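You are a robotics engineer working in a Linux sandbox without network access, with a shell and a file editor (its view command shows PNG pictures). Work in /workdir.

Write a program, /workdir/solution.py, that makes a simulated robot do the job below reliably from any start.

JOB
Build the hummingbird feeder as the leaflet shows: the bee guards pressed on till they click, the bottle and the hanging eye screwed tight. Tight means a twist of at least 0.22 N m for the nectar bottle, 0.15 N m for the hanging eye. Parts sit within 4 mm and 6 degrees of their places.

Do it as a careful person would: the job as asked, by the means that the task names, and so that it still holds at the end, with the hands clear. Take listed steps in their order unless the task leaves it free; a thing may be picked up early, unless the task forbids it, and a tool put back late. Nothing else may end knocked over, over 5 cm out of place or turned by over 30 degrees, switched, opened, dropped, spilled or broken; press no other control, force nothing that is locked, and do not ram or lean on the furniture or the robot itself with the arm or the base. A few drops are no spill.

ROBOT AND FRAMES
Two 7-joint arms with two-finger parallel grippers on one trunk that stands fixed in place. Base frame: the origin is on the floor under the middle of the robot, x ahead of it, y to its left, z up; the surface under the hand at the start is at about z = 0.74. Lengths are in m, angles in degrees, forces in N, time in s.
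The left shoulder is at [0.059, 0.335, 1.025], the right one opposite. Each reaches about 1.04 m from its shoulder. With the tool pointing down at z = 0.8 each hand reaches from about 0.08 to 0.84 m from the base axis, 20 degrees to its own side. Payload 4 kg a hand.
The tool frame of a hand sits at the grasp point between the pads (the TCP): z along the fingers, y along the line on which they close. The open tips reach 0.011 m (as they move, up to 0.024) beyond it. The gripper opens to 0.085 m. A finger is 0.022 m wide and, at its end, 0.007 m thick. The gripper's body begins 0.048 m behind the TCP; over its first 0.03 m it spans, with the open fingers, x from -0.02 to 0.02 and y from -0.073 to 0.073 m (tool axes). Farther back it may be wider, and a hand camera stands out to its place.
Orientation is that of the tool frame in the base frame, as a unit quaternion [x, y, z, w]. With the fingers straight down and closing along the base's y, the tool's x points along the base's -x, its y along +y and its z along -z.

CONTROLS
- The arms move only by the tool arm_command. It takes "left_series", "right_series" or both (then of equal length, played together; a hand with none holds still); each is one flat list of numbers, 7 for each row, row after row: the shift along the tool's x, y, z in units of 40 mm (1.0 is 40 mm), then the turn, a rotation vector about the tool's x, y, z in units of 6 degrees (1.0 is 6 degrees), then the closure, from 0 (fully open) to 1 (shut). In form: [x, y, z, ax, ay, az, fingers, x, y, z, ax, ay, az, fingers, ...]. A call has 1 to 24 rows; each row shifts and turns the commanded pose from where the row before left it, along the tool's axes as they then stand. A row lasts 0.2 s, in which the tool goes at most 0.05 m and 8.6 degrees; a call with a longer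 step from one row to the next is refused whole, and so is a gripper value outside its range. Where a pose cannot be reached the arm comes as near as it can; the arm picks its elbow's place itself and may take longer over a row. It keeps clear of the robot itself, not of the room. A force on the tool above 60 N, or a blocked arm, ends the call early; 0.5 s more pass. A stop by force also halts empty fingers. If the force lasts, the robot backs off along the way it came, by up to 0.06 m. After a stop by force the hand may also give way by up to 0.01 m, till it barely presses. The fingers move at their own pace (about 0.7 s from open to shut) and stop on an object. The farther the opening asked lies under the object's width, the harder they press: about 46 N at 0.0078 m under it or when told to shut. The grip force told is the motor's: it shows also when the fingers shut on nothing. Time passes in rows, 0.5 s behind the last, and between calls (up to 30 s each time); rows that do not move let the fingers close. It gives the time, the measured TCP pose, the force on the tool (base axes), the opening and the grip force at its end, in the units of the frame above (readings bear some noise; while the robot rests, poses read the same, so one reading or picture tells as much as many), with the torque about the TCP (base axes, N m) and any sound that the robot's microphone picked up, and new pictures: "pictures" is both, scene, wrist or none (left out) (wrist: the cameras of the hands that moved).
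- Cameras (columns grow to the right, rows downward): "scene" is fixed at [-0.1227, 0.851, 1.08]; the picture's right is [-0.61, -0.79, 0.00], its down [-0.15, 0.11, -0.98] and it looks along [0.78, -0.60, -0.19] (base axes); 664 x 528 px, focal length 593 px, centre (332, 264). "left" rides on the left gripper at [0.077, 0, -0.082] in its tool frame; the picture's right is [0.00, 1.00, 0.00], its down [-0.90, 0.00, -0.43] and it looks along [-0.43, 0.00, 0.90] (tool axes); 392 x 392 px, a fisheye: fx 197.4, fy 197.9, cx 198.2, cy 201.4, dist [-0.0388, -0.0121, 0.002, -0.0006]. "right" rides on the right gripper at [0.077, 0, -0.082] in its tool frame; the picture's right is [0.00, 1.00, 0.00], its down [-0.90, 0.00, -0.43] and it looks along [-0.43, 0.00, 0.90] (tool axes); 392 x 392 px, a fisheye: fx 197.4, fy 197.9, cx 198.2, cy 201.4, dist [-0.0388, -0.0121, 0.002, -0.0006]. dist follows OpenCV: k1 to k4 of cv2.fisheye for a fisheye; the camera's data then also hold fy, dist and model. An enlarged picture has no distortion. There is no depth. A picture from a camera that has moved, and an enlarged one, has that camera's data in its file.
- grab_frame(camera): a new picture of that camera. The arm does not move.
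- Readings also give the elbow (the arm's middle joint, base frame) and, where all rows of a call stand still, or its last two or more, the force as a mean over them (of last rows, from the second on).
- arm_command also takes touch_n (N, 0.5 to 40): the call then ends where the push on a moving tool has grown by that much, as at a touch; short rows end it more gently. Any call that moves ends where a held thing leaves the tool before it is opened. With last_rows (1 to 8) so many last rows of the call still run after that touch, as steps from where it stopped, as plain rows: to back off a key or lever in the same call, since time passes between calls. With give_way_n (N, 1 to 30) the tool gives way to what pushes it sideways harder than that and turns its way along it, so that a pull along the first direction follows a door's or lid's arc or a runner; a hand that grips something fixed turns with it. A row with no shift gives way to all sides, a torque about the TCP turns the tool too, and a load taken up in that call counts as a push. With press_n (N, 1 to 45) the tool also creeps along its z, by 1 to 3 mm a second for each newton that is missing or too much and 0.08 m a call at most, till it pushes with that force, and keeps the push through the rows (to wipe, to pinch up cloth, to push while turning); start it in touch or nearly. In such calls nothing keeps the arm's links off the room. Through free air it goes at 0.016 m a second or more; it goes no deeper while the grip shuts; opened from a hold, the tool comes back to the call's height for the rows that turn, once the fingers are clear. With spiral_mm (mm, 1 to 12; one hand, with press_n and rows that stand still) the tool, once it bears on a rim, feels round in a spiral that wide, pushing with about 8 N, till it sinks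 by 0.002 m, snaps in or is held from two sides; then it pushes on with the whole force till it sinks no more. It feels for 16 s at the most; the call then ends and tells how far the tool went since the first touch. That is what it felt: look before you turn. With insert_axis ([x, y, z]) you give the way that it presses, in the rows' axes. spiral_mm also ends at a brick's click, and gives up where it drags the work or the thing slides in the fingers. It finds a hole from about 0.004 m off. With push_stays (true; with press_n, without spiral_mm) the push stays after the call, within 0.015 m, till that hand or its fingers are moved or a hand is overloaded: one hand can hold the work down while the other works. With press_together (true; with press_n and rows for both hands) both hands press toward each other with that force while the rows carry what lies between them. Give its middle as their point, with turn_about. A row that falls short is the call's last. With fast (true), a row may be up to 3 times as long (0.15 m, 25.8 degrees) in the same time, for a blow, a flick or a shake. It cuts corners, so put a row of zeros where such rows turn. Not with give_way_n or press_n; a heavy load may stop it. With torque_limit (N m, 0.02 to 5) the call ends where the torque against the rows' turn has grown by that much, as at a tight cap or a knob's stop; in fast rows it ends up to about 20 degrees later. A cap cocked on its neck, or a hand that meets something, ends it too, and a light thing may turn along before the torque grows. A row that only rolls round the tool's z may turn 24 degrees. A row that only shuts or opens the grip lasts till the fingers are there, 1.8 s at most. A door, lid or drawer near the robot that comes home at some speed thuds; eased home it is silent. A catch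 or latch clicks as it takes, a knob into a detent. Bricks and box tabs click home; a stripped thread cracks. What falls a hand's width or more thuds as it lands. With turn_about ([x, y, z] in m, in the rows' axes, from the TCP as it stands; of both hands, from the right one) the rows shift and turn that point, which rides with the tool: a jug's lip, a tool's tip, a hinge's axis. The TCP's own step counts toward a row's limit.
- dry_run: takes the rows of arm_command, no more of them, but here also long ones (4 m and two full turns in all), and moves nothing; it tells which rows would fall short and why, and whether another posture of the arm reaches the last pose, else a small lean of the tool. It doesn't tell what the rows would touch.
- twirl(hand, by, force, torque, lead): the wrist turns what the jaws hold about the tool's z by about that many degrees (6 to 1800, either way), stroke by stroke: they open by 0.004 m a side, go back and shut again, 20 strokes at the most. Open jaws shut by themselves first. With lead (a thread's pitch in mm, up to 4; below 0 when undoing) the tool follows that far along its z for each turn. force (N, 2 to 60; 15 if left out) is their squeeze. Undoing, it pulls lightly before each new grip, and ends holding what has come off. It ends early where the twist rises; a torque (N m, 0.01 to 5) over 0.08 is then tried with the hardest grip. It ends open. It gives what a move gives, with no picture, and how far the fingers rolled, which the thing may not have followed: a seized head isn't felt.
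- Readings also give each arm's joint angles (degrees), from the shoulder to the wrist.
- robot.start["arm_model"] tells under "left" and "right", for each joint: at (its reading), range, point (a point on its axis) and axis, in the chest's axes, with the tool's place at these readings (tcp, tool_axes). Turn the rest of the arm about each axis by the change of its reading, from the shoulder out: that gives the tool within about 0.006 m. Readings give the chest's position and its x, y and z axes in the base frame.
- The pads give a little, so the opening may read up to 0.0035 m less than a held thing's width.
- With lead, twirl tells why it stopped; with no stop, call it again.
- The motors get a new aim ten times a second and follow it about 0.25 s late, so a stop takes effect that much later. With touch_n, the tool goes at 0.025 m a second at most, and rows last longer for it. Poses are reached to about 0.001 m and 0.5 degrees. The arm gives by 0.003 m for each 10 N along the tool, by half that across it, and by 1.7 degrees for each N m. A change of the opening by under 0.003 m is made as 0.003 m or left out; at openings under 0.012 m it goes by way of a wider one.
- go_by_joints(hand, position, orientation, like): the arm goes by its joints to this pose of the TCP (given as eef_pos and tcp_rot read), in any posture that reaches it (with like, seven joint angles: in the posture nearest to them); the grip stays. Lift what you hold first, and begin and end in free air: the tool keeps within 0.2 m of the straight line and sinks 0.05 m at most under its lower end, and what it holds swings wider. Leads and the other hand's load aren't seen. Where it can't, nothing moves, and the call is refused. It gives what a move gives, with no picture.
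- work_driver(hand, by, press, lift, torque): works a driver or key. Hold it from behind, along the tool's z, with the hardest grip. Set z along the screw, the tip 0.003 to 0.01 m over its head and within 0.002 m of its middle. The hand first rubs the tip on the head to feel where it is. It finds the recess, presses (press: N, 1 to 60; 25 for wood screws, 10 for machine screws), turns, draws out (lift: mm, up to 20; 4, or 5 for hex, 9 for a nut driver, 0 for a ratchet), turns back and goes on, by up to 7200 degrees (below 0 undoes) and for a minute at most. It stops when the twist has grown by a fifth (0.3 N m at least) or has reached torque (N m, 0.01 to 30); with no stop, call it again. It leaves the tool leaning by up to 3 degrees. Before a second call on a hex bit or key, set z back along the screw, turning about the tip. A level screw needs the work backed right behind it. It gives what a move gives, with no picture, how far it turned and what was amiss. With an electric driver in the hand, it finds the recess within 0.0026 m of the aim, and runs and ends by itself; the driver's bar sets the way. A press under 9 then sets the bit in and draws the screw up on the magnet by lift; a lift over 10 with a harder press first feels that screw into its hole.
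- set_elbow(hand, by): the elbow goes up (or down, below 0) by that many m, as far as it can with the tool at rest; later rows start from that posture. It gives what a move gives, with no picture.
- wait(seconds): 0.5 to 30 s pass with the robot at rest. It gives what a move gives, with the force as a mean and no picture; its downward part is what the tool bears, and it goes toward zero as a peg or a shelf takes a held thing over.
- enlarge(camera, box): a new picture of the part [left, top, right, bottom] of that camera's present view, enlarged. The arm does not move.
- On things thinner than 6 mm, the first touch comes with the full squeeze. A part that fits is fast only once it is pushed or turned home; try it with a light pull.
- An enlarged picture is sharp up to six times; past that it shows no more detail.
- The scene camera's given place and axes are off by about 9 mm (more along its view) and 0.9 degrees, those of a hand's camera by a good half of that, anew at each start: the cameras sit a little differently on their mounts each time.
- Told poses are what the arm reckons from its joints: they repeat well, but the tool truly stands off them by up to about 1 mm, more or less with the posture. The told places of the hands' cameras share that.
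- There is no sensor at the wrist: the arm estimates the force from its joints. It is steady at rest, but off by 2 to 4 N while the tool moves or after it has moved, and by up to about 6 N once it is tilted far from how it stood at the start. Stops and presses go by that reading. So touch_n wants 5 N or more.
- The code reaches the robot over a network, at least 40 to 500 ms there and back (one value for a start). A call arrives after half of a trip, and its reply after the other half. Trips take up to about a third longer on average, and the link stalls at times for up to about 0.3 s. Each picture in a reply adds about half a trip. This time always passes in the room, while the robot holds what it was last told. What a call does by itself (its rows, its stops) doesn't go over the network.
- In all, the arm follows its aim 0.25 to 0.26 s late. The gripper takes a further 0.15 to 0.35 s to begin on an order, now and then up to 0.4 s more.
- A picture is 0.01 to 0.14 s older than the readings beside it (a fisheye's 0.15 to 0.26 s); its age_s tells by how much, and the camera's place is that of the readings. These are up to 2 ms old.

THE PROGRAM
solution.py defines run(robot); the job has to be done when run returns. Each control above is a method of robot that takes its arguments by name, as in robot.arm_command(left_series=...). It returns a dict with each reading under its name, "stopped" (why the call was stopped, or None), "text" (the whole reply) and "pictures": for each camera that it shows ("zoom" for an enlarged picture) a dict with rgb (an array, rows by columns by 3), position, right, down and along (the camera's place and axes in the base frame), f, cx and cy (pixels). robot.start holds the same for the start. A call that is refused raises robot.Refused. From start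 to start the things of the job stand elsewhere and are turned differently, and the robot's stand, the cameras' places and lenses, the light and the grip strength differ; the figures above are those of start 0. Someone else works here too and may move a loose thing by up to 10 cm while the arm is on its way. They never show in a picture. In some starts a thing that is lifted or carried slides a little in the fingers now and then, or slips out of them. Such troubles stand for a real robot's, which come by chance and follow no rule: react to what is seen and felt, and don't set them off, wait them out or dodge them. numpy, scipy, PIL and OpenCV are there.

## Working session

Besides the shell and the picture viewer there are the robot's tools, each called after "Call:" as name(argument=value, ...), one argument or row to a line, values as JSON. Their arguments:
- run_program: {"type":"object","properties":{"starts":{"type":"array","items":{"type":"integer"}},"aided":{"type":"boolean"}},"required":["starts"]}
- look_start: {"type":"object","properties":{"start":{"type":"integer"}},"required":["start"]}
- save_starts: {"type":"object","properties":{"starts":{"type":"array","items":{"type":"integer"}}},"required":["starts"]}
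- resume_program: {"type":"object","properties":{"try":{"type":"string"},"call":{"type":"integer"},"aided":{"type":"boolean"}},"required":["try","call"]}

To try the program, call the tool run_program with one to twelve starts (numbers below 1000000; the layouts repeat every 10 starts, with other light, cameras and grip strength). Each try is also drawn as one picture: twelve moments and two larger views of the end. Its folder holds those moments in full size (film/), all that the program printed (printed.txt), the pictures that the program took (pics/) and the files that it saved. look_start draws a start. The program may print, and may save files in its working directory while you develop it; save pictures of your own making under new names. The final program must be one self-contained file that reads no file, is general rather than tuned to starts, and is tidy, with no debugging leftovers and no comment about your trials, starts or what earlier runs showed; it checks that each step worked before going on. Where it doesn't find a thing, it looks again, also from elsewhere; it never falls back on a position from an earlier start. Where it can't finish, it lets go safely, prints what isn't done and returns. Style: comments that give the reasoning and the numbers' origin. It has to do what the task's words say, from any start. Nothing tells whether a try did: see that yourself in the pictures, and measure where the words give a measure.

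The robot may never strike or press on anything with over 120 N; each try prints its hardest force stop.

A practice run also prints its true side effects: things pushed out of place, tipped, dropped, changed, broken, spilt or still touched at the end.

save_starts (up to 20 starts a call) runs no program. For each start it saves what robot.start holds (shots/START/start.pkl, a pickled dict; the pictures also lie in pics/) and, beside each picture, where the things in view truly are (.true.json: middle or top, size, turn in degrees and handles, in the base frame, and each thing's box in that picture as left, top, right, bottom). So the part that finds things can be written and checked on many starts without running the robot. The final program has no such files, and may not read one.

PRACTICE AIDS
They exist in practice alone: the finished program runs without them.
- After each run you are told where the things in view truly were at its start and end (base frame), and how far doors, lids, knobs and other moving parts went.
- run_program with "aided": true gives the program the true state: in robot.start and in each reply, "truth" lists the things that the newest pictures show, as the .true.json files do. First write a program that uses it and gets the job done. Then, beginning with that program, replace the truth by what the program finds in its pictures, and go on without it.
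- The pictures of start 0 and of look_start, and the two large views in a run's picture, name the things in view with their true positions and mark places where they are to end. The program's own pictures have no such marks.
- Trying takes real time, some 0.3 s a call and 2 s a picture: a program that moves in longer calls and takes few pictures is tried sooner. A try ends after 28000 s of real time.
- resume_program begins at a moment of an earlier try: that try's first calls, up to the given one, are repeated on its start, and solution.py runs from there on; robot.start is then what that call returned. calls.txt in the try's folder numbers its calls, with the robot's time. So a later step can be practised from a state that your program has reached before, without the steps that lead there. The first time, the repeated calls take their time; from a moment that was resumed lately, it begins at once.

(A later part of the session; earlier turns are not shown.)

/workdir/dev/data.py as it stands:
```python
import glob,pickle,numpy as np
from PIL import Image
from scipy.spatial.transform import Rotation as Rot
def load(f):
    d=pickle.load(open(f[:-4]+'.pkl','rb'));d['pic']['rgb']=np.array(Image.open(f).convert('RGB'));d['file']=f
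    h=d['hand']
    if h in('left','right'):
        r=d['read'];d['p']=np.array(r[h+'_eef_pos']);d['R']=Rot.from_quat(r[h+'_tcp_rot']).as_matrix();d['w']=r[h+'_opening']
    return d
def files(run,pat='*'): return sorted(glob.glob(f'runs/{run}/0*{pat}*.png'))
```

```bash
cd /workdir; cat src/4_room.py src/5_arm.py
```

```text
# ------------------------------------------------------ parts on the table

@dataclass(frozen=True)
class Grip:
    """One way to hold a part, in mm."""
    at: float           # height on the part's axis at which the pads bear
    depth: float        # how far under that point their lowest corner goes
    width: float        # the opening on the part
    wide: float         # the opening that goes round it
    tight: float        # the opening asked to hold it
    aside: float = 0    # a ring is taken by its wall, this far from its axis
    first: float = 0    # the camera stands at this angle to the part's x ...
    step: float = 15    # ... plus a multiple of this
    tilts: tuple = (28, 36, 20, 10, 0)   # best first: at 28 the camera looks straight down on the part's place


@dataclass(eq=False)
class Kind:
    name: str
    shape: Shape
    colour: str         # the patch of colour by which it is found
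    count: int
    leans: tuple        # the leans at which it comes to rest, the likeliest first
    upright: Grip = None
    lying: Grip = None


# Hollow plastic and rubber are squeezed by 2 to 3 mm, solid parts as hard as the hand can.
BASE_KIND = Kind('feeder base', BASE, 'red', 1, (0,), Grip(45, 6, 26, 40, 0, tilts=(10, 20, 0, 28)))
RING_KIND = Kind('perch ring', RING, 'green', 1, (0,), Grip(8, 5, 7.6, 22, 0, 97.8, 18, 36, (0, 10, 20, 28)))
GASKET_KIND = Kind('gasket', GASKET, 'black', 1, (0,), Grip(4.5, 3.3, 11.6, 20, 8, 13.9, tilts=(0, 10, 20)))
FLOWER_KIND = Kind('flower', FLOWER, 'white', 5, (0, 180, 60), Grip(12, 8, 31, 45, 28, 0, 18, 36),
                   Grip(12, 8, 31, 45, 28))
GUARD_KIND = Kind('bee guard', GUARD, 'yellow', 5, (0, 90, 155), Grip(9, 6.3, 15.2, 30, 0), Grip(11, 6.5, 15.2, 30, 0))
BOTTLE_KIND = Kind('nectar bottle', BOTTLE, 'clear', 1, (90, 0), Grip(100, 10, 58, 78, 0, tilts=(0,)),
                   Grip(80, 17, 58, 80, 0))
MOAT_KIND = Kind('ant moat', MOAT, 'red', 1, (0, 180, 85), Grip(15, 10, 53, 70, 50), Grip(13, 10, 53, 70, 50))
EYE_KIND = Kind('hanging eye', EYE, 'yellow', 1, (105, 0), Grip(28, 10, 5.2, 24, 0, 0, 90, 180, (0,)),
                Grip(28, 4.8, 29.9, 48, 26))
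KINDS = [BOTTLE_KIND, BASE_KIND, RING_KIND, MOAT_KIND, EYE_KIND, GUARD_KIND, FLOWER_KIND, GASKET_KIND]


@dataclass(eq=False)
class Part:
    kind: Kind
    pose: Pose
    sharpness: float = 0   # pixels per metre in the picture that gave its pose
    seat: Pose = None      # its pose on the base, once it is mounted

    @property
    def middle(self):
        return self.pose(self.kind.shape.middle)

    @property
    def points(self):
        return self.pose(self.kind.shape.corners)


def identify(view, kind, pixel, floor, reach):
    """Fits that kind of part round that pixel, in whichever of its resting poses suits best."""
    shape, best = kind.shape, Fit(None)
    for lean in kind.leans:
        middle = view.meet(pixel, shape.resting(UP, floor, lean)(shape.middle)[2])
        if lean % 180:
            turns = np.arange(0, 360, 15)
        else:
            turns = np.arange(-0.5, 0.5, 1 / 12) * shape.period if shape.period else (0,)
        found = fit(view, shape, shape.resting(middle, floor, lean), reach, turns)
        if found.support > best.support + 0.08:   # an unlikelier pose has to be clearly better
            best = found
        if best.support > 0.75:
            break
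    return best


class Room:
    """The table as the cameras saw it: its top, the leaflet and the parts."""
    CELL, CORNER, CELLS = 0.0025, np.array([0.25, -0.7]), np.array([380, 660])

    def __init__(self):
        self.parts = []
        self.wood = np.zeros(self.CELLS // 4, bool)
        self.paper = np.zeros(self.CELLS // 4, bool)
        self.top = np.zeros(self.CELLS, np.uint8)
        self.fixed = np.full(self.CELLS, TABLE, np.float32)

    def loose(self, kind=None):
        return [part for part in self.parts if part.seat is None and kind in (None, part.kind)]

    def one(self, kind):
        return next((part for part in self.parts if part.kind is kind), None)

    def cells(self, points):
        index = np.clip(((points[..., :2] - self.CORNER) / self.CELL).astype(int), 0, self.CELLS - 1)
        return index[..., 0], index[..., 1]

    def grid(self, every):
        """The middles of squares that many cells wide, on the table."""
        xs, ys = (self.CORNER[k] + self.CELL * every * (np.arange(self.CELLS[k] // every) + 0.5) for k in (0, 1))
        return np.stack(np.meshgrid(xs, ys, [TABLE], indexing='ij'), axis=-1)[:, :, 0]

    def chart(self, view):
        """Adds a view from high up to the map of the table top and the leaflet."""
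        pixels = view.project(self.grid(4))
        seen = view.sees(pixels)
        self.wood |= seen & (pick(view.tint('wood'), pixels) > 0.5)
        self.paper |= seen & (pick(view.tint('white'), pixels) > 0.7) & (pick(view.smooth[..., 1], pixels) > 100)
        solid = cv2.morphologyEx(self.wood.astype(np.uint8), cv2.MORPH_OPEN, np.ones((3, 3), np.uint8))
        top = np.zeros_like(solid)
        if solid.any():
            cv2.fillConvexPoly(top, cv2.convexHull(cv2.findNonZero(solid)), 1)
        # The leaflet is the one white thing wider than 19 cm. It is 0.26 m high and leans back at 60 to 65 degrees.
        paper = cv2.morphologyEx((self.paper & ~self.wood).astype(np.uint8), cv2.MORPH_CLOSE, np.ones((3, 3), np.uint8))
        paper = np.maximum.accumulate(cv2.morphologyEx(paper & top, cv2.MORPH_OPEN, np.ones((3, 19), np.uint8)), axis=0)
        height = np.minimum(2.2 * 4 * self.CELL * np.cumsum(paper, axis=0), 0.28)
        self.fixed = (TABLE + np.kron(height, np.ones((4, 4)))).astype(np.float32)
        self.top = np.kron(top, np.ones((4, 4), np.uint8))

    def relief(self, margin, parts):
        """Height of the leaflet and of these parts over each cell, spread sideways by the margin."""
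        heights = self.fixed.copy()
        solids = [part.pose(solid) for part in parts for solid in part.kind.shape.pieces]
        for solid in sorted(solids, key=lambda corners: corners[:, 2].max()):
            hull = cv2.convexHull(((solid[:, 1::-1] - self.CORNER[::-1]) / self.CELL * 8 - 4).astype(np.int32))
            cv2.fillConvexPoly(heights, hull, float(solid[:, 2].max()), shift=3)
        width = 2 * int(round(margin / self.CELL)) + 1
        return cv2.dilate(heights, cv2.getStructuringElement(cv2.MORPH_ELLIPSE, (width, width)))

    def headroom(self, relief, points):
        """How far the points stay above the relief."""
        return float((points[:, 2] - relief[self.cells(points)]).min())

    def others(self, *parts):
        return [part for part in self.parts if part not in parts]

    def move_base(self, pose):
        self.one(BASE_KIND).pose = pose
        for part in self.parts:
            if part.seat is not None:
                part.pose = pose @ part.seat

    def notice(self, view, held=None):
        """Brings the list of loose parts up to date from that view."""
        wood = view.tint('wood') > 0.5
        bare = wood & (view.tint('black') < 0)
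        for part in self.loose():
            scale = view.scale(part.middle)
            if part is not held and scale > 600 and view.sees(view.project(part.points)).all():
                if bare[view.paint(part.kind.shape.pieces, part.pose, int(0.006 * scale)) > 0].mean() > 0.96:
                    self.parts.remove(part)   # it is no longer where it was
        for colour in dict.fromkeys(kind.colour for kind in KINDS):
            for patch in view.patches(colour):
                if not self.explains(view, patch, colour, held):
                    self.add(self.recognise(view, patch, colour, wood), held)

    def explains(self, view, patch, colour, held):
        """Whether a known part covers the patch, and another look at it would tell nothing new."""
        pixel = np.argwhere(patch).mean(axis=0)[::-1]
        for part in self.parts:
            scale, shape = view.scale(part.middle), part.kind.shape
            if np.linalg.norm(view.project(part.middle) - pixel) > 1.5 * shape.radius * scale:
                continue
            sharper = part.kind.colour == colour and part.seat is None and scale > 1.4 * part.sharpness
            if (part is held or not sharper) and (colour in shape.solids or part.kind is BOTTLE_KIND):
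                if view.paint(shape.pieces, part.pose, 1 + int(3 * MM * scale))[patch].mean() > 0.85:
                    return True
        return False

    def recognise(self, view, patch, colour, wood):
        """The part that shows as that patch, if any."""
        hull = cv2.convexHull(cv2.findNonZero(patch.astype(np.uint8)))
        filled = cv2.fillConvexPoly(np.zeros(patch.shape, np.uint8), hull, 1)
        pixel = np.argwhere(filled).mean(axis=0)[::-1]
        base, floor = self.one(BASE_KIND), TABLE
        if base and colour in ('white', 'yellow', 'black'):
            if apart(view.meet(pixel, TABLE + DECK + 0.006), base.pose.p) < DECK_RADIUS:
                floor += DECK
        place = view.meet(pixel, floor + 0.01)
        scale = view.scale(place)
        # Wood round the patch tells a part from its picture on the leaflet and from things on the floor.
        border = (cv2.dilate(filled, np.ones((11, 11), np.uint8)) > filled) & (view.hidden == 0)
        if floor == TABLE and (not border.any() or wood[border].mean() < 0.25 or self.fixed[self.cells(place)] > 0.8):
            return None
        best, best_score = None, 0.33
        for kind in KINDS:
            # Under 14 pixels across, a guard cannot be told from the eye's nut.
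            if kind.colour != colour or 2 * kind.shape.radius * scale < 14 or scale < 280:
                continue
            nominal = view.paint(kind.shape.pieces, kind.shape.resting(place, floor, kind.leans[0])).sum()
            if not 0.4 < filled.sum() / max(nominal, 1) < 2.6:
                continue
            found = identify(view, kind, pixel, floor, 0.3 * kind.shape.radius + 0.002)
            if found.pose and view.sees(view.project(found.pose(kind.shape.corners))).mean() > 0.7:
                covered = view.paint(kind.shape.pieces, found.pose, 1)[patch].mean()
                coloured = np.mean(view.tint(colour)[view.paint(kind.shape.solids[colour], found.pose) > 0] > 0.35)
                score = found.support * covered ** 2 * min(1, coloured / 0.7) ** 2
                if score > best_score:
                    best, best_score = Part(kind, found.pose, scale), score
        return best

    def add(self, new, held):
        """Enters a sighting, as the part that was known at that place if there is one."""
        if new is None:
            return
        for part in self.parts:
            here = apart(part.middle, new.middle) < 0.015 and abs(part.middle[2] - new.middle[2]) < 0.02
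            if part.kind is new.kind and (here or new.kind.count == 1):
                better = new.sharpness > 0.7 * part.sharpness or apart(part.middle, new.middle) > 0.008
                if better and part.seat is None and part is not held:
                    part.pose, part.sharpness = new.pose, new.sharpness
                return
        self.parts.append(new)


# -------------------------------------------------------------------- arms

class Link:
    """Passes calls to the robot and keeps its latest readings and the sounds heard."""

    def __init__(self, robot):
        self.robot, self.readings, self.sounds = robot, robot.start, ''

    def call(self, control, **arguments):
        try:
            reply = getattr(self.robot, control)(**arguments)
        except self.robot.Refused as refusal:
            raise Trouble(f'{control} was refused: {refusal}') from None
        if 'clock' in reply:
            self.readings = reply
        self.sounds += ''.join(line for line in reply['text'].splitlines() if line.startswith('heard'))
        return reply


class Arm:
    """One arm with its hand and camera."""
    UPPER_ARM, FOREARM, HAND = 0.4208, 0.3144, 0.3095   # between the joints of robot.start['arm_model']
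    FULL_OPENING = 0.0855

    def __init__(self, link, name):
        self.link, self.name = link, name
        self.side = 1 if name == 'left' else -1
        self.shoulder = np.array([0.059, 0.335 * self.side, 1.025])
        self.goal = self.pose        # rows are steps from the commanded pose, so it is reckoned along
        self.asked = self.FULL_OPENING
        self.load = self.hold = None   # the part in the fingers, and its pose in the tool's frame
        self.mount = np.zeros(6)
        self.fisheye = View(link.readings['pictures'][name], self.pose, self.opening, self.mount)

    def read(self, name):
        return np.array(self.link.readings[f'{self.name}_{name}'], float)

    @property
    def pose(self):
        return Pose(self.read('eef_pos'), Rotation.from_quat(self.read('tcp_rot')).as_matrix())

    @property
    def opening(self):
        return float(self.read('opening'))

    def heading(self, point):
        return azimuth(point - self.shoulder)

    def posture(self, pose):
        """With the elbow up: the wrist's place and its three joint angles, counted as on the left arm."""
        wrist = pose.p - self.HAND * pose.axis
        span = np.linalg.norm(wrist - self.shoulder)
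        bend = np.arccos(min(1, max(-1, (self.FOREARM ** 2 + span ** 2 - self.UPPER_ARM ** 2)
                                    / (2 * self.FOREARM * span))))
        pitch = np.degrees(np.arccos((wrist[2] - self.shoulder[2]) / span) + bend)
        M = spin((0, -pitch, 0)) @ spin(-UP * self.heading(wrist)) @ pose.R * [-1, -1, 1]
        j6 = np.copysign(np.degrees(np.arccos(min(1, max(-1, M[2, 2])))), M[0, 2])
        # In a straight wrist only the sum of joints 5 and 7 counts.
        j5 = np.degrees(np.arctan(M[1, 2] / (M[0, 2] or 1e-9))) * min(1, abs(j6) / 20)
        twist = np.degrees(np.arctan2(M[1, 0] - M[0, 1], M[0, 0] + M[1, 1]))
        return wrist, j5, j6, nearest(twist - j5, 0)

    def strain(self, *poses):
        """0 if all poses are easy, 1 at the edge of what the arm can do, infinite beyond it."""
        ease = 1
        for pose in poses:
            wrist, j5, j6, j7 = self.posture(pose)
            span = np.linalg.norm(wrist - self.shoulder)
            # The arm is straight at 0.735 m, joints 6 and 7 end at 117 and 175, and the trunk has to be cleared.
            ease = min(ease, (0.722 - span) / 0.08, (span - 0.3) / 0.06, (110 - abs(j6)) / 25,
                       (160 - max(abs(j7), abs(j5 + j7))) / 70,
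                       (np.hypot(*wrist[:2]) - 0.29) / 0.06, (self.side * wrist[1] + 0.25) / 0.1)
            if ease < 0:
                return np.inf
        return 1 - ease

    def between(self, start, end):
        """Poses a row apart from start to end, rolling the way that the wrist can go."""
        ends = []
        for pose in (start, end):
            wrist, j5, _, j7 = self.posture(pose)
            lean = swing(-UP, pose.axis)
            roll = nearest(azimuth((spin(-lean) @ pose.R)[:, 0]), self.heading(wrist) - j5 - j7)
            ends.append(np.array([*pose.p, *lean[:2], roll]))
        change = ends[1] - ends[0]
        count = int(max(np.linalg.norm(change[:3]) / 0.042, np.linalg.norm(change[3:]) / 7.5)) + 1
        return [Pose(x[:3], spin((x[3], x[4], 0)) @ aim(x[5])) for x in np.linspace(*ends, count + 1)]

    def rows(self, poses, step=0.048, turn=8.4):
        """The rows, each a shift and a turn, that lead from the commanded pose through these."""
        rows = []
        for start, end in zip([self.goal, *poses], poses):
            move = start.inverse() @ end
            vector = turn_of(move.R)
            count = int(max(np.linalg.norm(move.p) / step, np.linalg.norm(vector) / turn)) + 1
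            rows += [np.append(spin(-vector * k / count) @ move.p, vector) / count for k in range(count)]
        return rows

    def series(self, rows):
        closure = 1 - self.asked / self.FULL_OPENING
        units = [0.04] * 3 + [6] * 3
        return {f'{self.name}_series': [round(float(x), 6) for row in rows for x in (*(row / units), closure)]}

    def reaches(self, poses):
        """Whether the arm, from its present posture, can follow these poses."""
        every = len(poses) // 22 + 1
        rows = self.rows(poses[::-every][::-1], 4, 360)
        return 'fall short' not in self.link.call('dry_run', **self.series(rows))['text']

    def play(self, rows, **options):
        """Plays the rows, and tells whether the touch asked for ended them."""
        for first in range(0, len(rows), 24):
            start, some = self.goal, rows[first:first + 24]
            reply = self.link.call('arm_command', **self.series(some), **options)
            for row in some:
                self.goal = self.goal @ Pose(row[:3], spin(row[3:]))
            if reply['stopped'] and "on the row's line" in reply['stopped']:
                line = self.goal.p - start.p
                self.goal = Pose(start.p + line * (line @ (self.pose.p - start.p)) / (line @ line), self.goal.R)
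                return True
            if reply['stopped'] or 'out of reach' in reply['text']:
                self.goal = self.pose
                raise Trouble(reply['stopped'] or f'the {self.name} hand fell short')
        return False

    def glide(self, *poses, step=0.048):
        """Moves through free air. The next move makes up for the error that friction leaves in this one."""
        self.play(self.rows(poses, step) + [np.zeros(6)])
        error = self.goal.inverse() @ self.pose
        if np.linalg.norm(turn_of(error.R)) > 4 or np.linalg.norm(error.p) > 0.008:
            self.relax()
            raise Trouble(f'the {self.name} hand was held up')
        self.goal = Pose(self.pose.p, self.goal.R)

    def home_in(self, pose, tolerance):
        """Goes to the pose, again if it is missed sideways by more than the tolerance."""
        for _ in range(3):
            self.glide(pose, step=0.02)
            if apart(self.pose.p, pose.p) < tolerance:
                break

    def lower(self, depth, step=0.004):
        """Goes straight down by that much at the most, and tells whether it touched something."""
        return self.play(self.rows([self.goal + -UP * depth], step), touch_n=6)

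    def push(self, shift):
        """Shifts the commanded pose; against something firm the arm gives, by about 1 mm for 1.4 N."""
        self.play(self.rows([self.goal + shift]))

    def relax(self):
        """Takes all force off the tool, so that it does not jump when the fingers open."""
        self.play(self.rows([self.pose]))

    def roll(self, by, lead=0.0):
        """Turns about the tool's z, following a thread of that pitch."""
        count = int(abs(by) / 23) + 1
        self.play([np.array([0, 0, lead * by / 360, 0, 0, by]) / count] * count)

    def grip(self, opening):
        self.asked = opening
        self.play([np.zeros(6)])

    def jump(self, pose):
        """Goes to the pose by the joints, into the posture with the elbow up."""
        wrist, j5, j6, j7 = self.posture(pose)
        like = [-self.side * self.heading(wrist), 30, 0, 90, self.side * j5, j6, self.side * j7]
        reply = self.link.call('go_by_joints', hand=self.name, position=pose.p.tolist(), like=[float(x) for x in like],
                               orientation=Rotation.from_matrix(pose.R).as_quat().tolist())
        self.goal = self.pose if reply['stopped'] else pose
        if reply['stopped']:
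            raise Trouble(reply['stopped'])

    def viewpoint(self, point, side, tilt, distance):
        """The tool's pose from which the camera looks straight at the point."""
        R = aim(side, tilt)
        return Pose(point - R @ (np.array([0.077, 0, -0.082]) + distance * np.array([-0.43, 0, 0.9])), R)

    def picture(self, box=None):
        """A new view from this hand: the whole fisheye picture, or that box of it enlarged."""
        if box is None:
            picture = self.link.call('grab_frame', camera=self.name)['pictures'][self.name]
        else:
            picture = self.link.call('enlarge', camera=self.name, box=[int(x) for x in box])['pictures']['zoom']
        return View(picture, self.pose, self.opening, self.mount)

    def look(self, point, radius):
        """A view of that ball, enlarged if it lies within 50 degrees of the lens's axis."""
        self.fisheye.mount(self.mount)
        point = (self.fisheye.tool @ self.pose.inverse())(point)
        pixel, half = self.fisheye.project(point), max(radius * self.fisheye.scale(point), 28)
        if np.linalg.norm(pixel - self.fisheye.middle) + 1.2 * half > 170:
            return self.picture()
        return self.picture(np.rint([*(pixel - half), *(pixel + half)]))
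```

```bash
cd /workdir; wc dev/*; cat dev/exp7.py; cat dev/vt.py dev/t_cal2.py
```

```text
  138   408  7938 dev/core0.py
   10    28   490 dev/data.py
   65   122  4709 dev/exp1.py
   46    98  3364 dev/exp2.py
   22    55  1259 dev/exp3.py
   19    24  1412 dev/exp4.py
   21    34   927 dev/exp5.py
   70   189  4632 dev/exp6.py
   82   250  5846 dev/exp7.py
   47   101  3854 dev/explib.py
   25    50  2230 dev/explib2.py
   55   118  4397 dev/explib3.py
   12    42   589 dev/lg.py
   17    97   946 dev/lg2.py
   19    31  1561 dev/mounts2.pkl
   16    32  1561 dev/mounts3.pkl
   45   100  2559 dev/probe1.py
   12    28   532 dev/probe2.py
   41   152  2752 dev/shapefit.py
   16    74  1030 dev/t_cal.py
   18    80  1139 dev/t_cal2.py
   22    74  1316 dev/t_det.py
   17    55   888 dev/t_det2.py
   16    83  1484 dev/t_fl.py
   39   153  3092 dev/t_sh.py
   20    75  2156 dev/t_sh2.py
   23    76  1334 dev/vt.py
  933  2629 63997 total
class Abort(Exception): pass
def chk(b,h,r):
    if 'out of reach' in r['text'] or (r['stopped'] and 'asked' not in r['stopped']): b.say('ABORT');raise Abort()
def dist(h,c): return np.hypot(c[0]-SH[h][0],c[1]-SH[h][1])
def tcp2(xy,z,R,w):
    # pad end edge passes over xy; lowest corner at height z
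    t=np.arcsin(abs(R[2,0]));u=-np.sign(R[2,0])*min(0.007,0.012*t)
    return np.array([xy[0],xy[1],z+(0.011-abs(u))*np.sin(t)])-R[:,0]*u-R[:,2]*tip(w)
def look(b,h,X,psi,tilt,d,rad,name,off=(0,0),z=None):
    R=aim(psi,tilt);A=R@np.array([[0,1,0],[-0.9026,0,-0.4305],[-0.4305,0,0.9026]]).T
    p=np.array(X)-A@[off[0],off[1],d]-R@[0.077,0,-0.082]
    r=over(b,h,p,R,z=z or 0.83,tag=name);chk(b,h,r)
    b.zoom(h,X,rad,name)
def nearest(b,name,xy,skip=()):
    T=[t for t in b.all if t['name']==name and not any(t is s for s in skip)]
    return min(T,key=lambda t:np.hypot(t['centre'][0]-xy[0],t['centre'][1]-xy[1]))
def calib(b,h,xy):
    F=nearest(b,'feeder flower',xy);X=np.array(F['centre']);hd=heading(h,X)
    for psi,t,d,off in [(0,25,0.2,(0.08,-0.03)),(-85,0,0.2,(0,0)),(0,0,0.19,(-0.07,0)),(85,0,0.2,(0,0)),(0,35,0.19,(0,0))]:
        try: look(b,h,X,hd+psi,t,d,0.035,'cal',off)
        except Abort: pass
def hovers(b,h):
    for name,rad,d in [('hanging eye',0.045,0.2),('ant moat',0.05,0.2),('nectar bottle',0.11,0.24),('gasket',0.045,0.2),('bee guard',0.04,0.2)]:
        T=nearest(b,name,SH[h]+[0.5,0,0]);c=np.array(T['centre'])
        if min(SH,key=lambda k:dist(k,c))!=h: continue
        look(b,h,c,heading(h,c),25,d,rad,'top '+name,z=0.87);b.zoom(h,c,0.13,'wide '+name)
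def put(b,h,T,P,tilt,w0,w1,wr,zt,zfoot,psi,psi2,name):
    c=np.array(T['centre']);R=aim(psi,tilt);p=tcp2(c,0.74+zt,R,wr)
    r=over(b,h,p+UP*0.035,R,w=w0,tag='hover '+name);chk(b,h,r);b.zoom(h,c,0.04,name+'_hover')
    c=np.array(b.find(T['name'],c)['centre']);p=tcp2(c,0.74+zt,R,wr)
    b.move(h,(p,R),step=0.02,tag='down');b.grip(h,w1);b.zoom(h,c,0.03,name+'_grip')
    if b.r[h+'_opening']<wr-0.005: raise Abort()
    R2=aim(psi2,tilt);q=tcp2(P,zfoot+zt,R2,wr);back=-unit(psi2)*0.022
    r=over(b,h,q+back+UP*0.003,R2,z=0.84,tag='before');chk(b,h,r);b.zoom(h,np.array(P)+back/2,0.04,name+'_before')
    b.say('  true',b.find(T['name'],P+back),b.find('feeder base'))
    q=q-(b.pose(h)[0]-b.cmd[h][0])*[1,1,0]
    b.move(h,(q,R2),tag='over');b.zoom(h,P,0.03,name+'_over')
    return q,R2
def run(robot):
    b=B(robot);seen={}
    try:
        for h,ys in (('right',(-0.2,)),('left',(0.42,0.14))):
            b.home(h,[0.5,ys[0],1.04],aim(0,25),[0,10,0,90,0,55,0])
            for y in ys:
                if y!=ys[0]: b.move(h,([0.5,y,1.04],aim(0,25)))
                b.fish(h,'sv_fish')
                for t in b.truth: seen[(t['name'],round(t['centre'][0],2),round(t['centre'][1],2))]=t
                for u in (-0.33,0.33):
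                    for v in (-0.1,-0.75): b.tile(h,u,v,0.38,'sv_tile')
            b.all=list(seen.values())
            calib(b,h,SH[h]+[0.5,-0.1 if h=='left' else 0.1,0]);hovers(b,h)
            if h=='right': sweep(b,h,(b.cmd[h][0]+UP*0.05,b.cmd[h][1]),([0.35,-0.5,1.0],aim(-20,0)))
        h='left';Bs=nearest(b,'feeder base',[0,0]);cb=np.array(Bs['centre']);Rg=nearest(b,'perch ring',[0,0]);c=np.array(Rg['centre'])
        look(b,h,cb,heading(h,cb),25,0.22,0.1,'top base',z=0.87);look(b,h,c,heading(h,c),25,0.24,0.13,'top ring',z=0.87)
        do_ring(b);do_gasket(b,psi=0)
        b.fish(h,'all');Bs=b.find('feeder base');ks=np.argsort([dist(h,P) for P in posts(Bs)]);used=[]
        for k,tilt in zip(ks,(0,30,20)):
            b.fish(h,'all');P=posts(b.find('feeder base'))[k];F=nearest(b,'feeder flower',SH[h],used);used.append(F);c=F['centre']
            tilt=max(tilt,np.clip((dist(h,c)-0.68)*250,0,40),np.clip((dist(h,P)-0.68)*250,0,40))
            q,R=put(b,h,F,P,tilt,0.045,0.028,0.03,0.004,0.797,near(F['yaw'],heading(h,c),36),heading(h,P),'flower')
            b.move(h,(q-UP*0.023,R),touch_n=5,tag='lower')
            if b.pose(h)[0][2]>q[2]-0.012:
                b.raw(h,[[0]*6],'spiral',press_n=8,spiral_mm=3,insert_axis=[float(x) for x in R.T@-UP])
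            b.grip(h,0.038);b.move(h,(q+UP*0.012,R),tag='up');b.zoom(h,P-UP*0.01,0.035,'flower_on');b.say(b.find('feeder flower',P))
        for i,(k,tilt) in enumerate(zip(ks,(0,30,15))):
            b.fish(h,'all');P=posts(b.find('feeder base'))[k];G=nearest(b,'bee guard',SH[h],used);used.append(G);c=G['centre']
            tilt=max(tilt,np.clip((dist(h,c)-0.68)*250,0,40),np.clip((dist(h,P)-0.68)*250,0,40))
            q,R=put(b,h,G,P,tilt,0.03,0,0.016,0.003,0.797,heading(h,c),heading(h,P),'guard');down=[float(x) for x in R.T@-UP]
            b.move(h,(q-UP*0.016,R),touch_n=5,step=0.004,tag='lower');b.say('  sank',round(q[2]-b.pose(h)[0][2],4))
            if i==0:
                for j in range(9):
                    r=b.raw(h,[list(np.array(down)*0.1)+[0,0,0]],'push')
                    if r[h+'_wrist_force'][2]>48 or r['stopped'] or 'snap' in r['text']: break
            else: b.raw(h,[[0]*6],'spiral',press_n=45 if i==1 else 8,spiral_mm=3,insert_axis=down)
            b.say('  sank',round(q[2]-b.pose(h)[0][2],4))
            b.move(h,(b.pose(h)[0],R),tag='relax');b.grip(h,0.025);b.move(h,(q+UP*0.018,R),tag='up');b.zoom(h,P,0.035,'guard_on');b.say(b.find('bee guard',P),b.find('feeder base'))
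            if i!=1:
                P=np.array(b.find('bee guard',P)['centre']);R=aim(heading(h,P),tilt);q=tcp2(P,0.803,R,0.0)
                b.move(h,(q+UP*0.005,R),(q,R),w=0,tag='above');b.move(h,(q-UP*0.04,R),touch_n=40,step=0.005,tag='top press')
                b.move(h,(q+UP*0.025,R),w=0.025,tag='up');b.zoom(h,P,0.035,'guard_on2');b.say(b.find('bee guard',P),b.find('feeder base'))
        cb=np.array(b.find('feeder base')['centre']);look(b,h,cb,heading(h,cb),25,0.24,0.12,'top feeder',z=0.87)
    except Abort: pass
import sys;sys.path.insert(0,'/workdir/dev')
from data import *
exec(''.join(open(f).read() for f in sorted(glob.glob('/workdir/src/[1234]_*.py'))))
import time
def mkview(f,mount=np.zeros(6)):
    d=load(f);v=View(d['pic'],Pose(d['p'],d['R']),d['w'],np.array(mount));v.d=d;return v
def truthof(v,name):
    T=[t for t in v.d['truth'] if t['name']==name]
    return min(T,key=lambda t:np.linalg.norm(v.project(np.array(t['centre']))-196))
def draw(v,items,k=2,text=''):
    im=cv2.resize(v.picture['rgb'],None,fx=k,fy=k,interpolation=cv2.INTER_CUBIC)
    hid=cv2.resize(v.hidden,None,fx=k,fy=k,interpolation=cv2.INTER_NEAREST)
    cs,_=cv2.findContours(hid,cv2.RETR_LIST,cv2.CHAIN_APPROX_NONE);cv2.drawContours(im,cs,-1,(255,0,255),1)
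    for shape,pose in items:
        for c in outline(v,shape,pose,3.0):
            for u in c.pixels: cv2.circle(im,tuple(int(x) for x in (u+0.5)*k*16-8),12,(0,255,255) if c.colour!='shade' else (0,120,255),-1,cv2.LINE_AA,4)
    cv2.putText(im,text,(4,18),0,0.3*k,(255,255,255),1)
    return im
def sheet(ims,cols,out='/tmp/m1.png',w=None):
    if w: ims=[cv2.resize(i,(w,w),interpolation=cv2.INTER_AREA) for i in ims]
    ims=list(ims)
    while len(ims)%cols: ims.append(np.zeros_like(ims[0]))
    Image.fromarray(np.vstack([np.hstack(ims[i:i+cols]) for i in range(0,len(ims),cols)])).save(out)
import sys;sys.path[:0]=['/workdir/dev','/workdir']
from vt import *
M={};M0=pickle.load(open('dev/mounts2.pkl','rb'))
for s in range(40,50):
    for h in('right','left'):
        V=[mkview(f) for f in files(f'011_start{s}','cal')];V=[v for v in V if v.d['hand']==h]
        if len(V)<3: continue
        t=truthof(V[0],'feeder flower');g=Pose(np.array(t['centre'])*FLAT+UP*0.74)
        S=[mkview(f) for f in files(f'011_start{s}','sv_tile')];S=[v for v in S if v.d['hand']==h and v.sees(v.project(g(FLOWER.corners))).all()]
        V=V+S
        F=[fit(v,FLOWER,g,0.018,range(0,72,12)) for v in V]
        m,pose,res=calibrate([f.edges for f in F],F[0].pose,np.zeros(6))
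        for k in range(2):
            F=[fit(v,FLOWER,pose,0.003) for v in V]
            m,pose,res=calibrate([f.edges for f in F],pose,m);M[s,h]=m
        F=[fit(v,FLOWER,pose,0.002) for v in V]
        print(s,h,len(S),(m[:3]*1e3).round(1),m[3:].round(2),'was',(M0[s,h][:3]*1e3).round(1),M0[s,h][3:].round(2),'pos',((pose.p-g.p)*1e3).round(1)[:2],'res %.2f'%res,'dev',[round(apart(f.pose.p,pose.p)*1e3,1) for f in F])
pickle.dump(M,open('dev/mounts3.pkl','wb'))
```

```bash
cd /workdir; cat dev/t_sh.py truth.py; sed -n 1,200p dev/explib3.py; ls runs | tr '\n' ' '
```

```text
from shapefit import *
M=pickle.load(open('/workdir/dev/mounts2.pkl','rb'))
def views(pat,runs=('011_start4*',)):
    out=[]
    for r in runs:
        for f in sorted(glob.glob(f'runs/{r}/0*_{pat}.png')):
            s=int(f.split('/')[1].split('start')[1]);d=load(f)
            if d['hand']=='scene': continue
            m=M.get((s,d['hand'])) if f.startswith('runs/011') else None
            v=mkview(f,m if m is not None else np.zeros(6));v.m=m if m is not None else np.zeros(6);v.cal=m is not None
            if v.eye[2]>0.8: out.append(v)
    return out
def go(build,P,keys,sets,name,mk,turns=(0,),dof=None,rounds=(8,6,4,3,2,2),crop=None,minsup=0.2):
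    G=[]
    for V in sets:
        for v in V:
            try: t=truthof(v,name)
            except ValueError: continue
            if np.abs(v.project(np.array(t['centre']))-196).max()>120: continue
            f=fit(v,build(P),mk(t),0.005 if v.cal else 0.014,turns)
            if f.support>minsup: G.append(dict(views=[v],pose=f.pose,mount=v.m,dof=dof or [.02,.02,0.0003 if v.cal else 0.01,0,0,10 if build(P).period else 0]))
    print(name,len(G));P=shapefit(build,P,keys,G,False,rounds,2.0)
    print([round(fit(g['views'][0],build(P),g['pose'],0.002).support,2) for g in G])
    idx=np.linspace(0,len(G)-1,4).astype(int)
    return [draw(G[i]['views'][0],[(build(P),G[i]['pose'])]) for i in idx]
up=lambda t,dy=0: Pose(np.array(t['centre'])*FLAT+UP*t['foot_top_z'][0],spin(UP*(t['yaw']+dy)))
def guard(P): return Shape({'yellow':[lathe([(P['r0'],0),(P['r0'],P['z1']),(P['r2'],12),(P['r3'],14),(1.5,15)])]})
def gasket(P): return Shape({'black':hoop([(P['ri'],0),(P['ro'],0),(P['ro'],6),(P['ri'],6)])})
def moat(P): return Shape({'red':[lathe([(P['r0'],0),(P['r1'],20)],sides=40)]},[(0,0,20,P['ri']),(0,0,P['zb'],P['rb']),(0,0,P['zb'],P['rh'])])
def base(P): return Shape({'red':[lathe([(P['rf'],P['z0']),(P['rf'],8)],sides=64),lathe([(66,8),(66,26),(65,29),(62,30)],sides=64)]},[(*at,54,P['rp']) for at in fives(P['pc'])]+[(0,0,50,P['rn']),(0,0,50,P['rni'])],72)
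def ring(P): return Shape({'green':hoop([(P['bi'],0),(P['bo'],0),(P['bo'],14),(P['bi'],14)],40)+hoop(tube(P['rt'],P['rm'],P['zt']),40)+[Pose(np.zeros(3),spin(UP*72*k))(box((70,97),(-P['sw'],P['sw']),(P['s0'],P['s1']))) for k in range(5)]},[],72)
if __name__=='__main__':
    ims=[]
    ims+=go(guard,dict(r0=8,z1=9,r2=6.8,r3=4.3),['r0','z1','r2','r3'],[views('top bee guard'),views('guard_hover'),views('bee guard_hover',['010*','005*'])],'bee guard',up)
    ims+=go(gasket,dict(ri=13.5,ro=20),['ri','ro'],[views('top gasket'),views('gasket_hover')],'gasket',up)
    ims+=go(moat,dict(r0=27,r1=27,ri=23.6,rb=8,rh=3.7,zb=20),['r0','r1','ri','rb','rh','zb'],[views('top ant moat'),views('ant moat_hover',['009*','010*'])],'ant moat',up)
    ims+=go(base,dict(rf=74,z0=4,rp=3.6,pc=46,rn=12,rni=9.5),['rf','rp','pc','rn','rni'],[views('top base')],'feeder base',lambda t:up(t,-18))
    ims+=go(ring,dict(bi=67.2,bo=72.7,rt=3.8,rm=98,zt=7,sw=4,s0=4,s1=10),['bi','bo','rt','rm','zt','sw'],[views('top ring')],'perch ring',lambda t:up(t,-18))
    sheet(ims,5,w=392)
import json,pickle,numpy as np
def things(i):
    T={}
    for c in ['scene','left','right']:
        for t in json.load(open(f'shots/{i}/pics/000_{c}.true.json'))['things']:
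            T[(t['name'],tuple(t['centre']))]=t
    return [T[k] for k in sorted(T)]
def do_gasket(b,h='left',psi=0):
    b.fish(h,'all');c=np.array(b.find('gasket')['centre']);cb=np.array(b.find('feeder base')['centre'])
    R=aim(psi);off=R[:,1]*0.0139;p=tcp(c+off,0.0015,R,0.01)
    over(b,h,p+UP*0.03,R,w=0.02,tag='hover');b.zoom(h,c,0.035,'gasket_hover')
    b.move(h,(p,R),step=0.02,tag='down');b.grip(h,0.008);b.move(h,(p+UP*0.03,R),tag='lift');b.zoom(h,c+UP*0.03,0.035,'gasket_held')
    c=np.array(b.find('gasket')['centre']);q=p+(cb-c)*[1,1,0]+UP*0.047
    over(b,h,q+UP*0.012,R,z=0.86,tag='over');b.zoom(h,cb+UP*0.03,0.04,'gasket_over')
    b.move(h,(q,R),touch_n=5,step=0.003,tag='lower');b.grip(h,0.018);b.move(h,(q+UP*0.04,R),tag='up');b.zoom(h,cb,0.05,'gasket_on');b.show('gasket','feeder base')
def bottle_on(b,h,psi=0):
    b.fish(h,'all');T=b.find('nectar bottle');c=np.array(T['centre']);cb=np.array(b.find('feeder base')['centre'])
    R=aim(psi);p=np.array([c[0],c[1],0.74+0.109])
    over(b,h,p+UP*0.07,R,z=0.92,w=0.078,tag='hover');b.zoom(h,c+UP*0.03,0.06,'bottle_top')
    b.move(h,(p,R),step=0.02,tag='down');b.grip(h,0.0);b.zoom(h,c,0.07,'bottle_grip');b.show('nectar bottle')
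    d=(np.array(b.find('nectar bottle')['centre'])-c)*[1,1,0]
    q=np.array([cb[0],cb[1],0.74+0.109+0.05])-d
    over(b,h,q+UP*0.008,R,z=0.92,tag='over');b.zoom(h,cb+UP*0.05,0.06,'bottle_over');b.show('nectar bottle','feeder base')
    b.move(h,(q-UP*0.02,R),touch_n=5,step=0.003,tag='lower');b.zoom('scene',cb+UP*0.05,0.08,'scene');b.show('nectar bottle','feeder base')
def screw(b,h,name,stroke,lead,wopen,press,limit,nmax=8):
    n=int(round(stroke/22.5));da=stroke/n
    for i in range(nmax):
        r=b.call('wait',seconds=0.5);z0=r[h+'_eef_pos'][2]
        b.raw(h,[[0,0,press*0.0003/0.04/2,0,0,0]]*2,'press')
        r=b.raw(h,[[0,0,lead*da/360/0.04,0,0,da/6]]*n,'screw',torque_limit=limit);meanT(b,h,2)
        b.zoom('scene',b.find(name)['centre'],0.08,'scene');b.show(name,'feeder base','nectar bottle')
        if r['stopped']: return True
        p,R=b.cmd[h];b.move(h,([p[0],p[1],b.pose(h)[0][2]],R),tag='relax')
        b.grip(h,wopen);b.raw(h,[[0,0,0,0,0,-da/6]]*n,'back');b.grip(h,0)
def ramp(b,h,name,press,top,step=2,n=40):
    b.raw(h,[[0,0,press*0.0003/0.04/2,0,0,0]]*2,'press')
    for i in range(n):
        r=b.raw(h,[[0,0,0,0,0,step/6]],'ramp')
        if i%5==4: b.fish(h,'ramp');b.show(name,'feeder base')
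        if 'heard' in r['text'] or r[h+'_torque'][2]>top: break
    b.zoom('scene',b.find(name)['centre'],0.08,'scene');b.show(name,'feeder base','nectar bottle')
def let_go(b,h,w):
    p,R=b.cmd[h];b.move(h,([p[0],p[1],b.pose(h)[0][2]],R),tag='relax');b.grip(h,w);p,R=b.cmd[h];b.move(h,(p+UP*0.07,R),tag='up')
def do_moat(b,h,psi=0):
    b.fish(h,'all');c=np.array(b.find('ant moat')['centre']);T=b.find('nectar bottle');cb=np.array(T['centre']);top=T['foot_top_z'][1]
    R=aim(psi);p=tcp(c,0.005,R,0.054)
    p0,R0=b.cmd[h];sweep(b,h,([c[0],c[1],p0[2]],R),w=0.07);pick(b,h,p,R,0.07,0.051,'ant moat',c,0.05)
    b.move(h,([c[0],c[1],0.97],R),tag='up');b.zoom(h,[c[0],c[1],0.955],0.05,'moat_held');c2=np.array(b.find('ant moat')['centre'])
    q=p+(cb-c2)*[1,1,0]+UP*(top-0.74)
    b.move(h,(q+UP*0.012,R),tag='over');b.zoom(h,[cb[0],cb[1],top],0.05,'moat_over');b.show('ant moat','nectar bottle')
    b.move(h,(q-UP*0.04,R),touch_n=5,step=0.004,tag='lower');b.zoom(h,[cb[0],cb[1],top-0.02],0.05,'moat_low');b.show('ant moat','nectar bottle')
    let_go(b,h,0.07);b.zoom(h,[cb[0],cb[1],top-0.02],0.05,'moat_on');b.show('ant moat','nectar bottle')
def eye_on(b,h,ztip):
    b.fish(h,'all');E=b.find('hanging eye');c=np.array(E['centre']);b.say(E)
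    p0,R0=b.cmd[h];sweep(b,h,([c[0],c[1],p0[2]],aim(0)),w=0.04);b.fish(h,'all');E=b.find('hanging eye');c=np.array(E['centre'])
    psi=near(b.eyepsi,60,180);R=aim(psi);w=0.022 if ztip<0.01 else 0.006;p=tcp(c,ztip,R,w)
    pick(b,h,p,R,0.04,0,'hanging eye',c,0.04)
    b.move(h,([c[0],c[1],1.0],R),tag='up');b.zoom(h,[c[0],c[1],0.98],0.04,'eye_held');c2=np.array(b.find('hanging eye')['centre']);b.show('hanging eye')
    T=b.find('nectar bottle');cb=np.array(T['centre']);top=T['foot_top_z'][1]
    q=p+(cb-c2)*[1,1,0]+UP*(top-0.74)
    b.move(h,(q+UP*0.01,R),tag='over');b.zoom(h,[cb[0],cb[1],top],0.04,'eye_over');b.show('hanging eye','nectar bottle')
    b.move(h,(q-UP*0.015,R),touch_n=5,step=0.003,tag='lower');b.zoom(h,[cb[0],cb[1],top],0.04,'eye_low');b.show('hanging eye','nectar bottle')
002_start6 003_start0 004_start2 004_start3 004_start7 004_start8 005_start0 005_start1 005_start7 005_start9 006_start0 006_start10 006_start20 007_start0 007_start10 007_start20 007_start30 008_start0 008_start10 008_start20 008_start30 009_start0 009_start10 009_start20 009_start30 010_start0 010_start10 010_start20 010_start30 011_start40 011_start41 011_start42 011_start43 011_start44 011_start45 011_start46 011_start47 011_start48 011_start49 
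```

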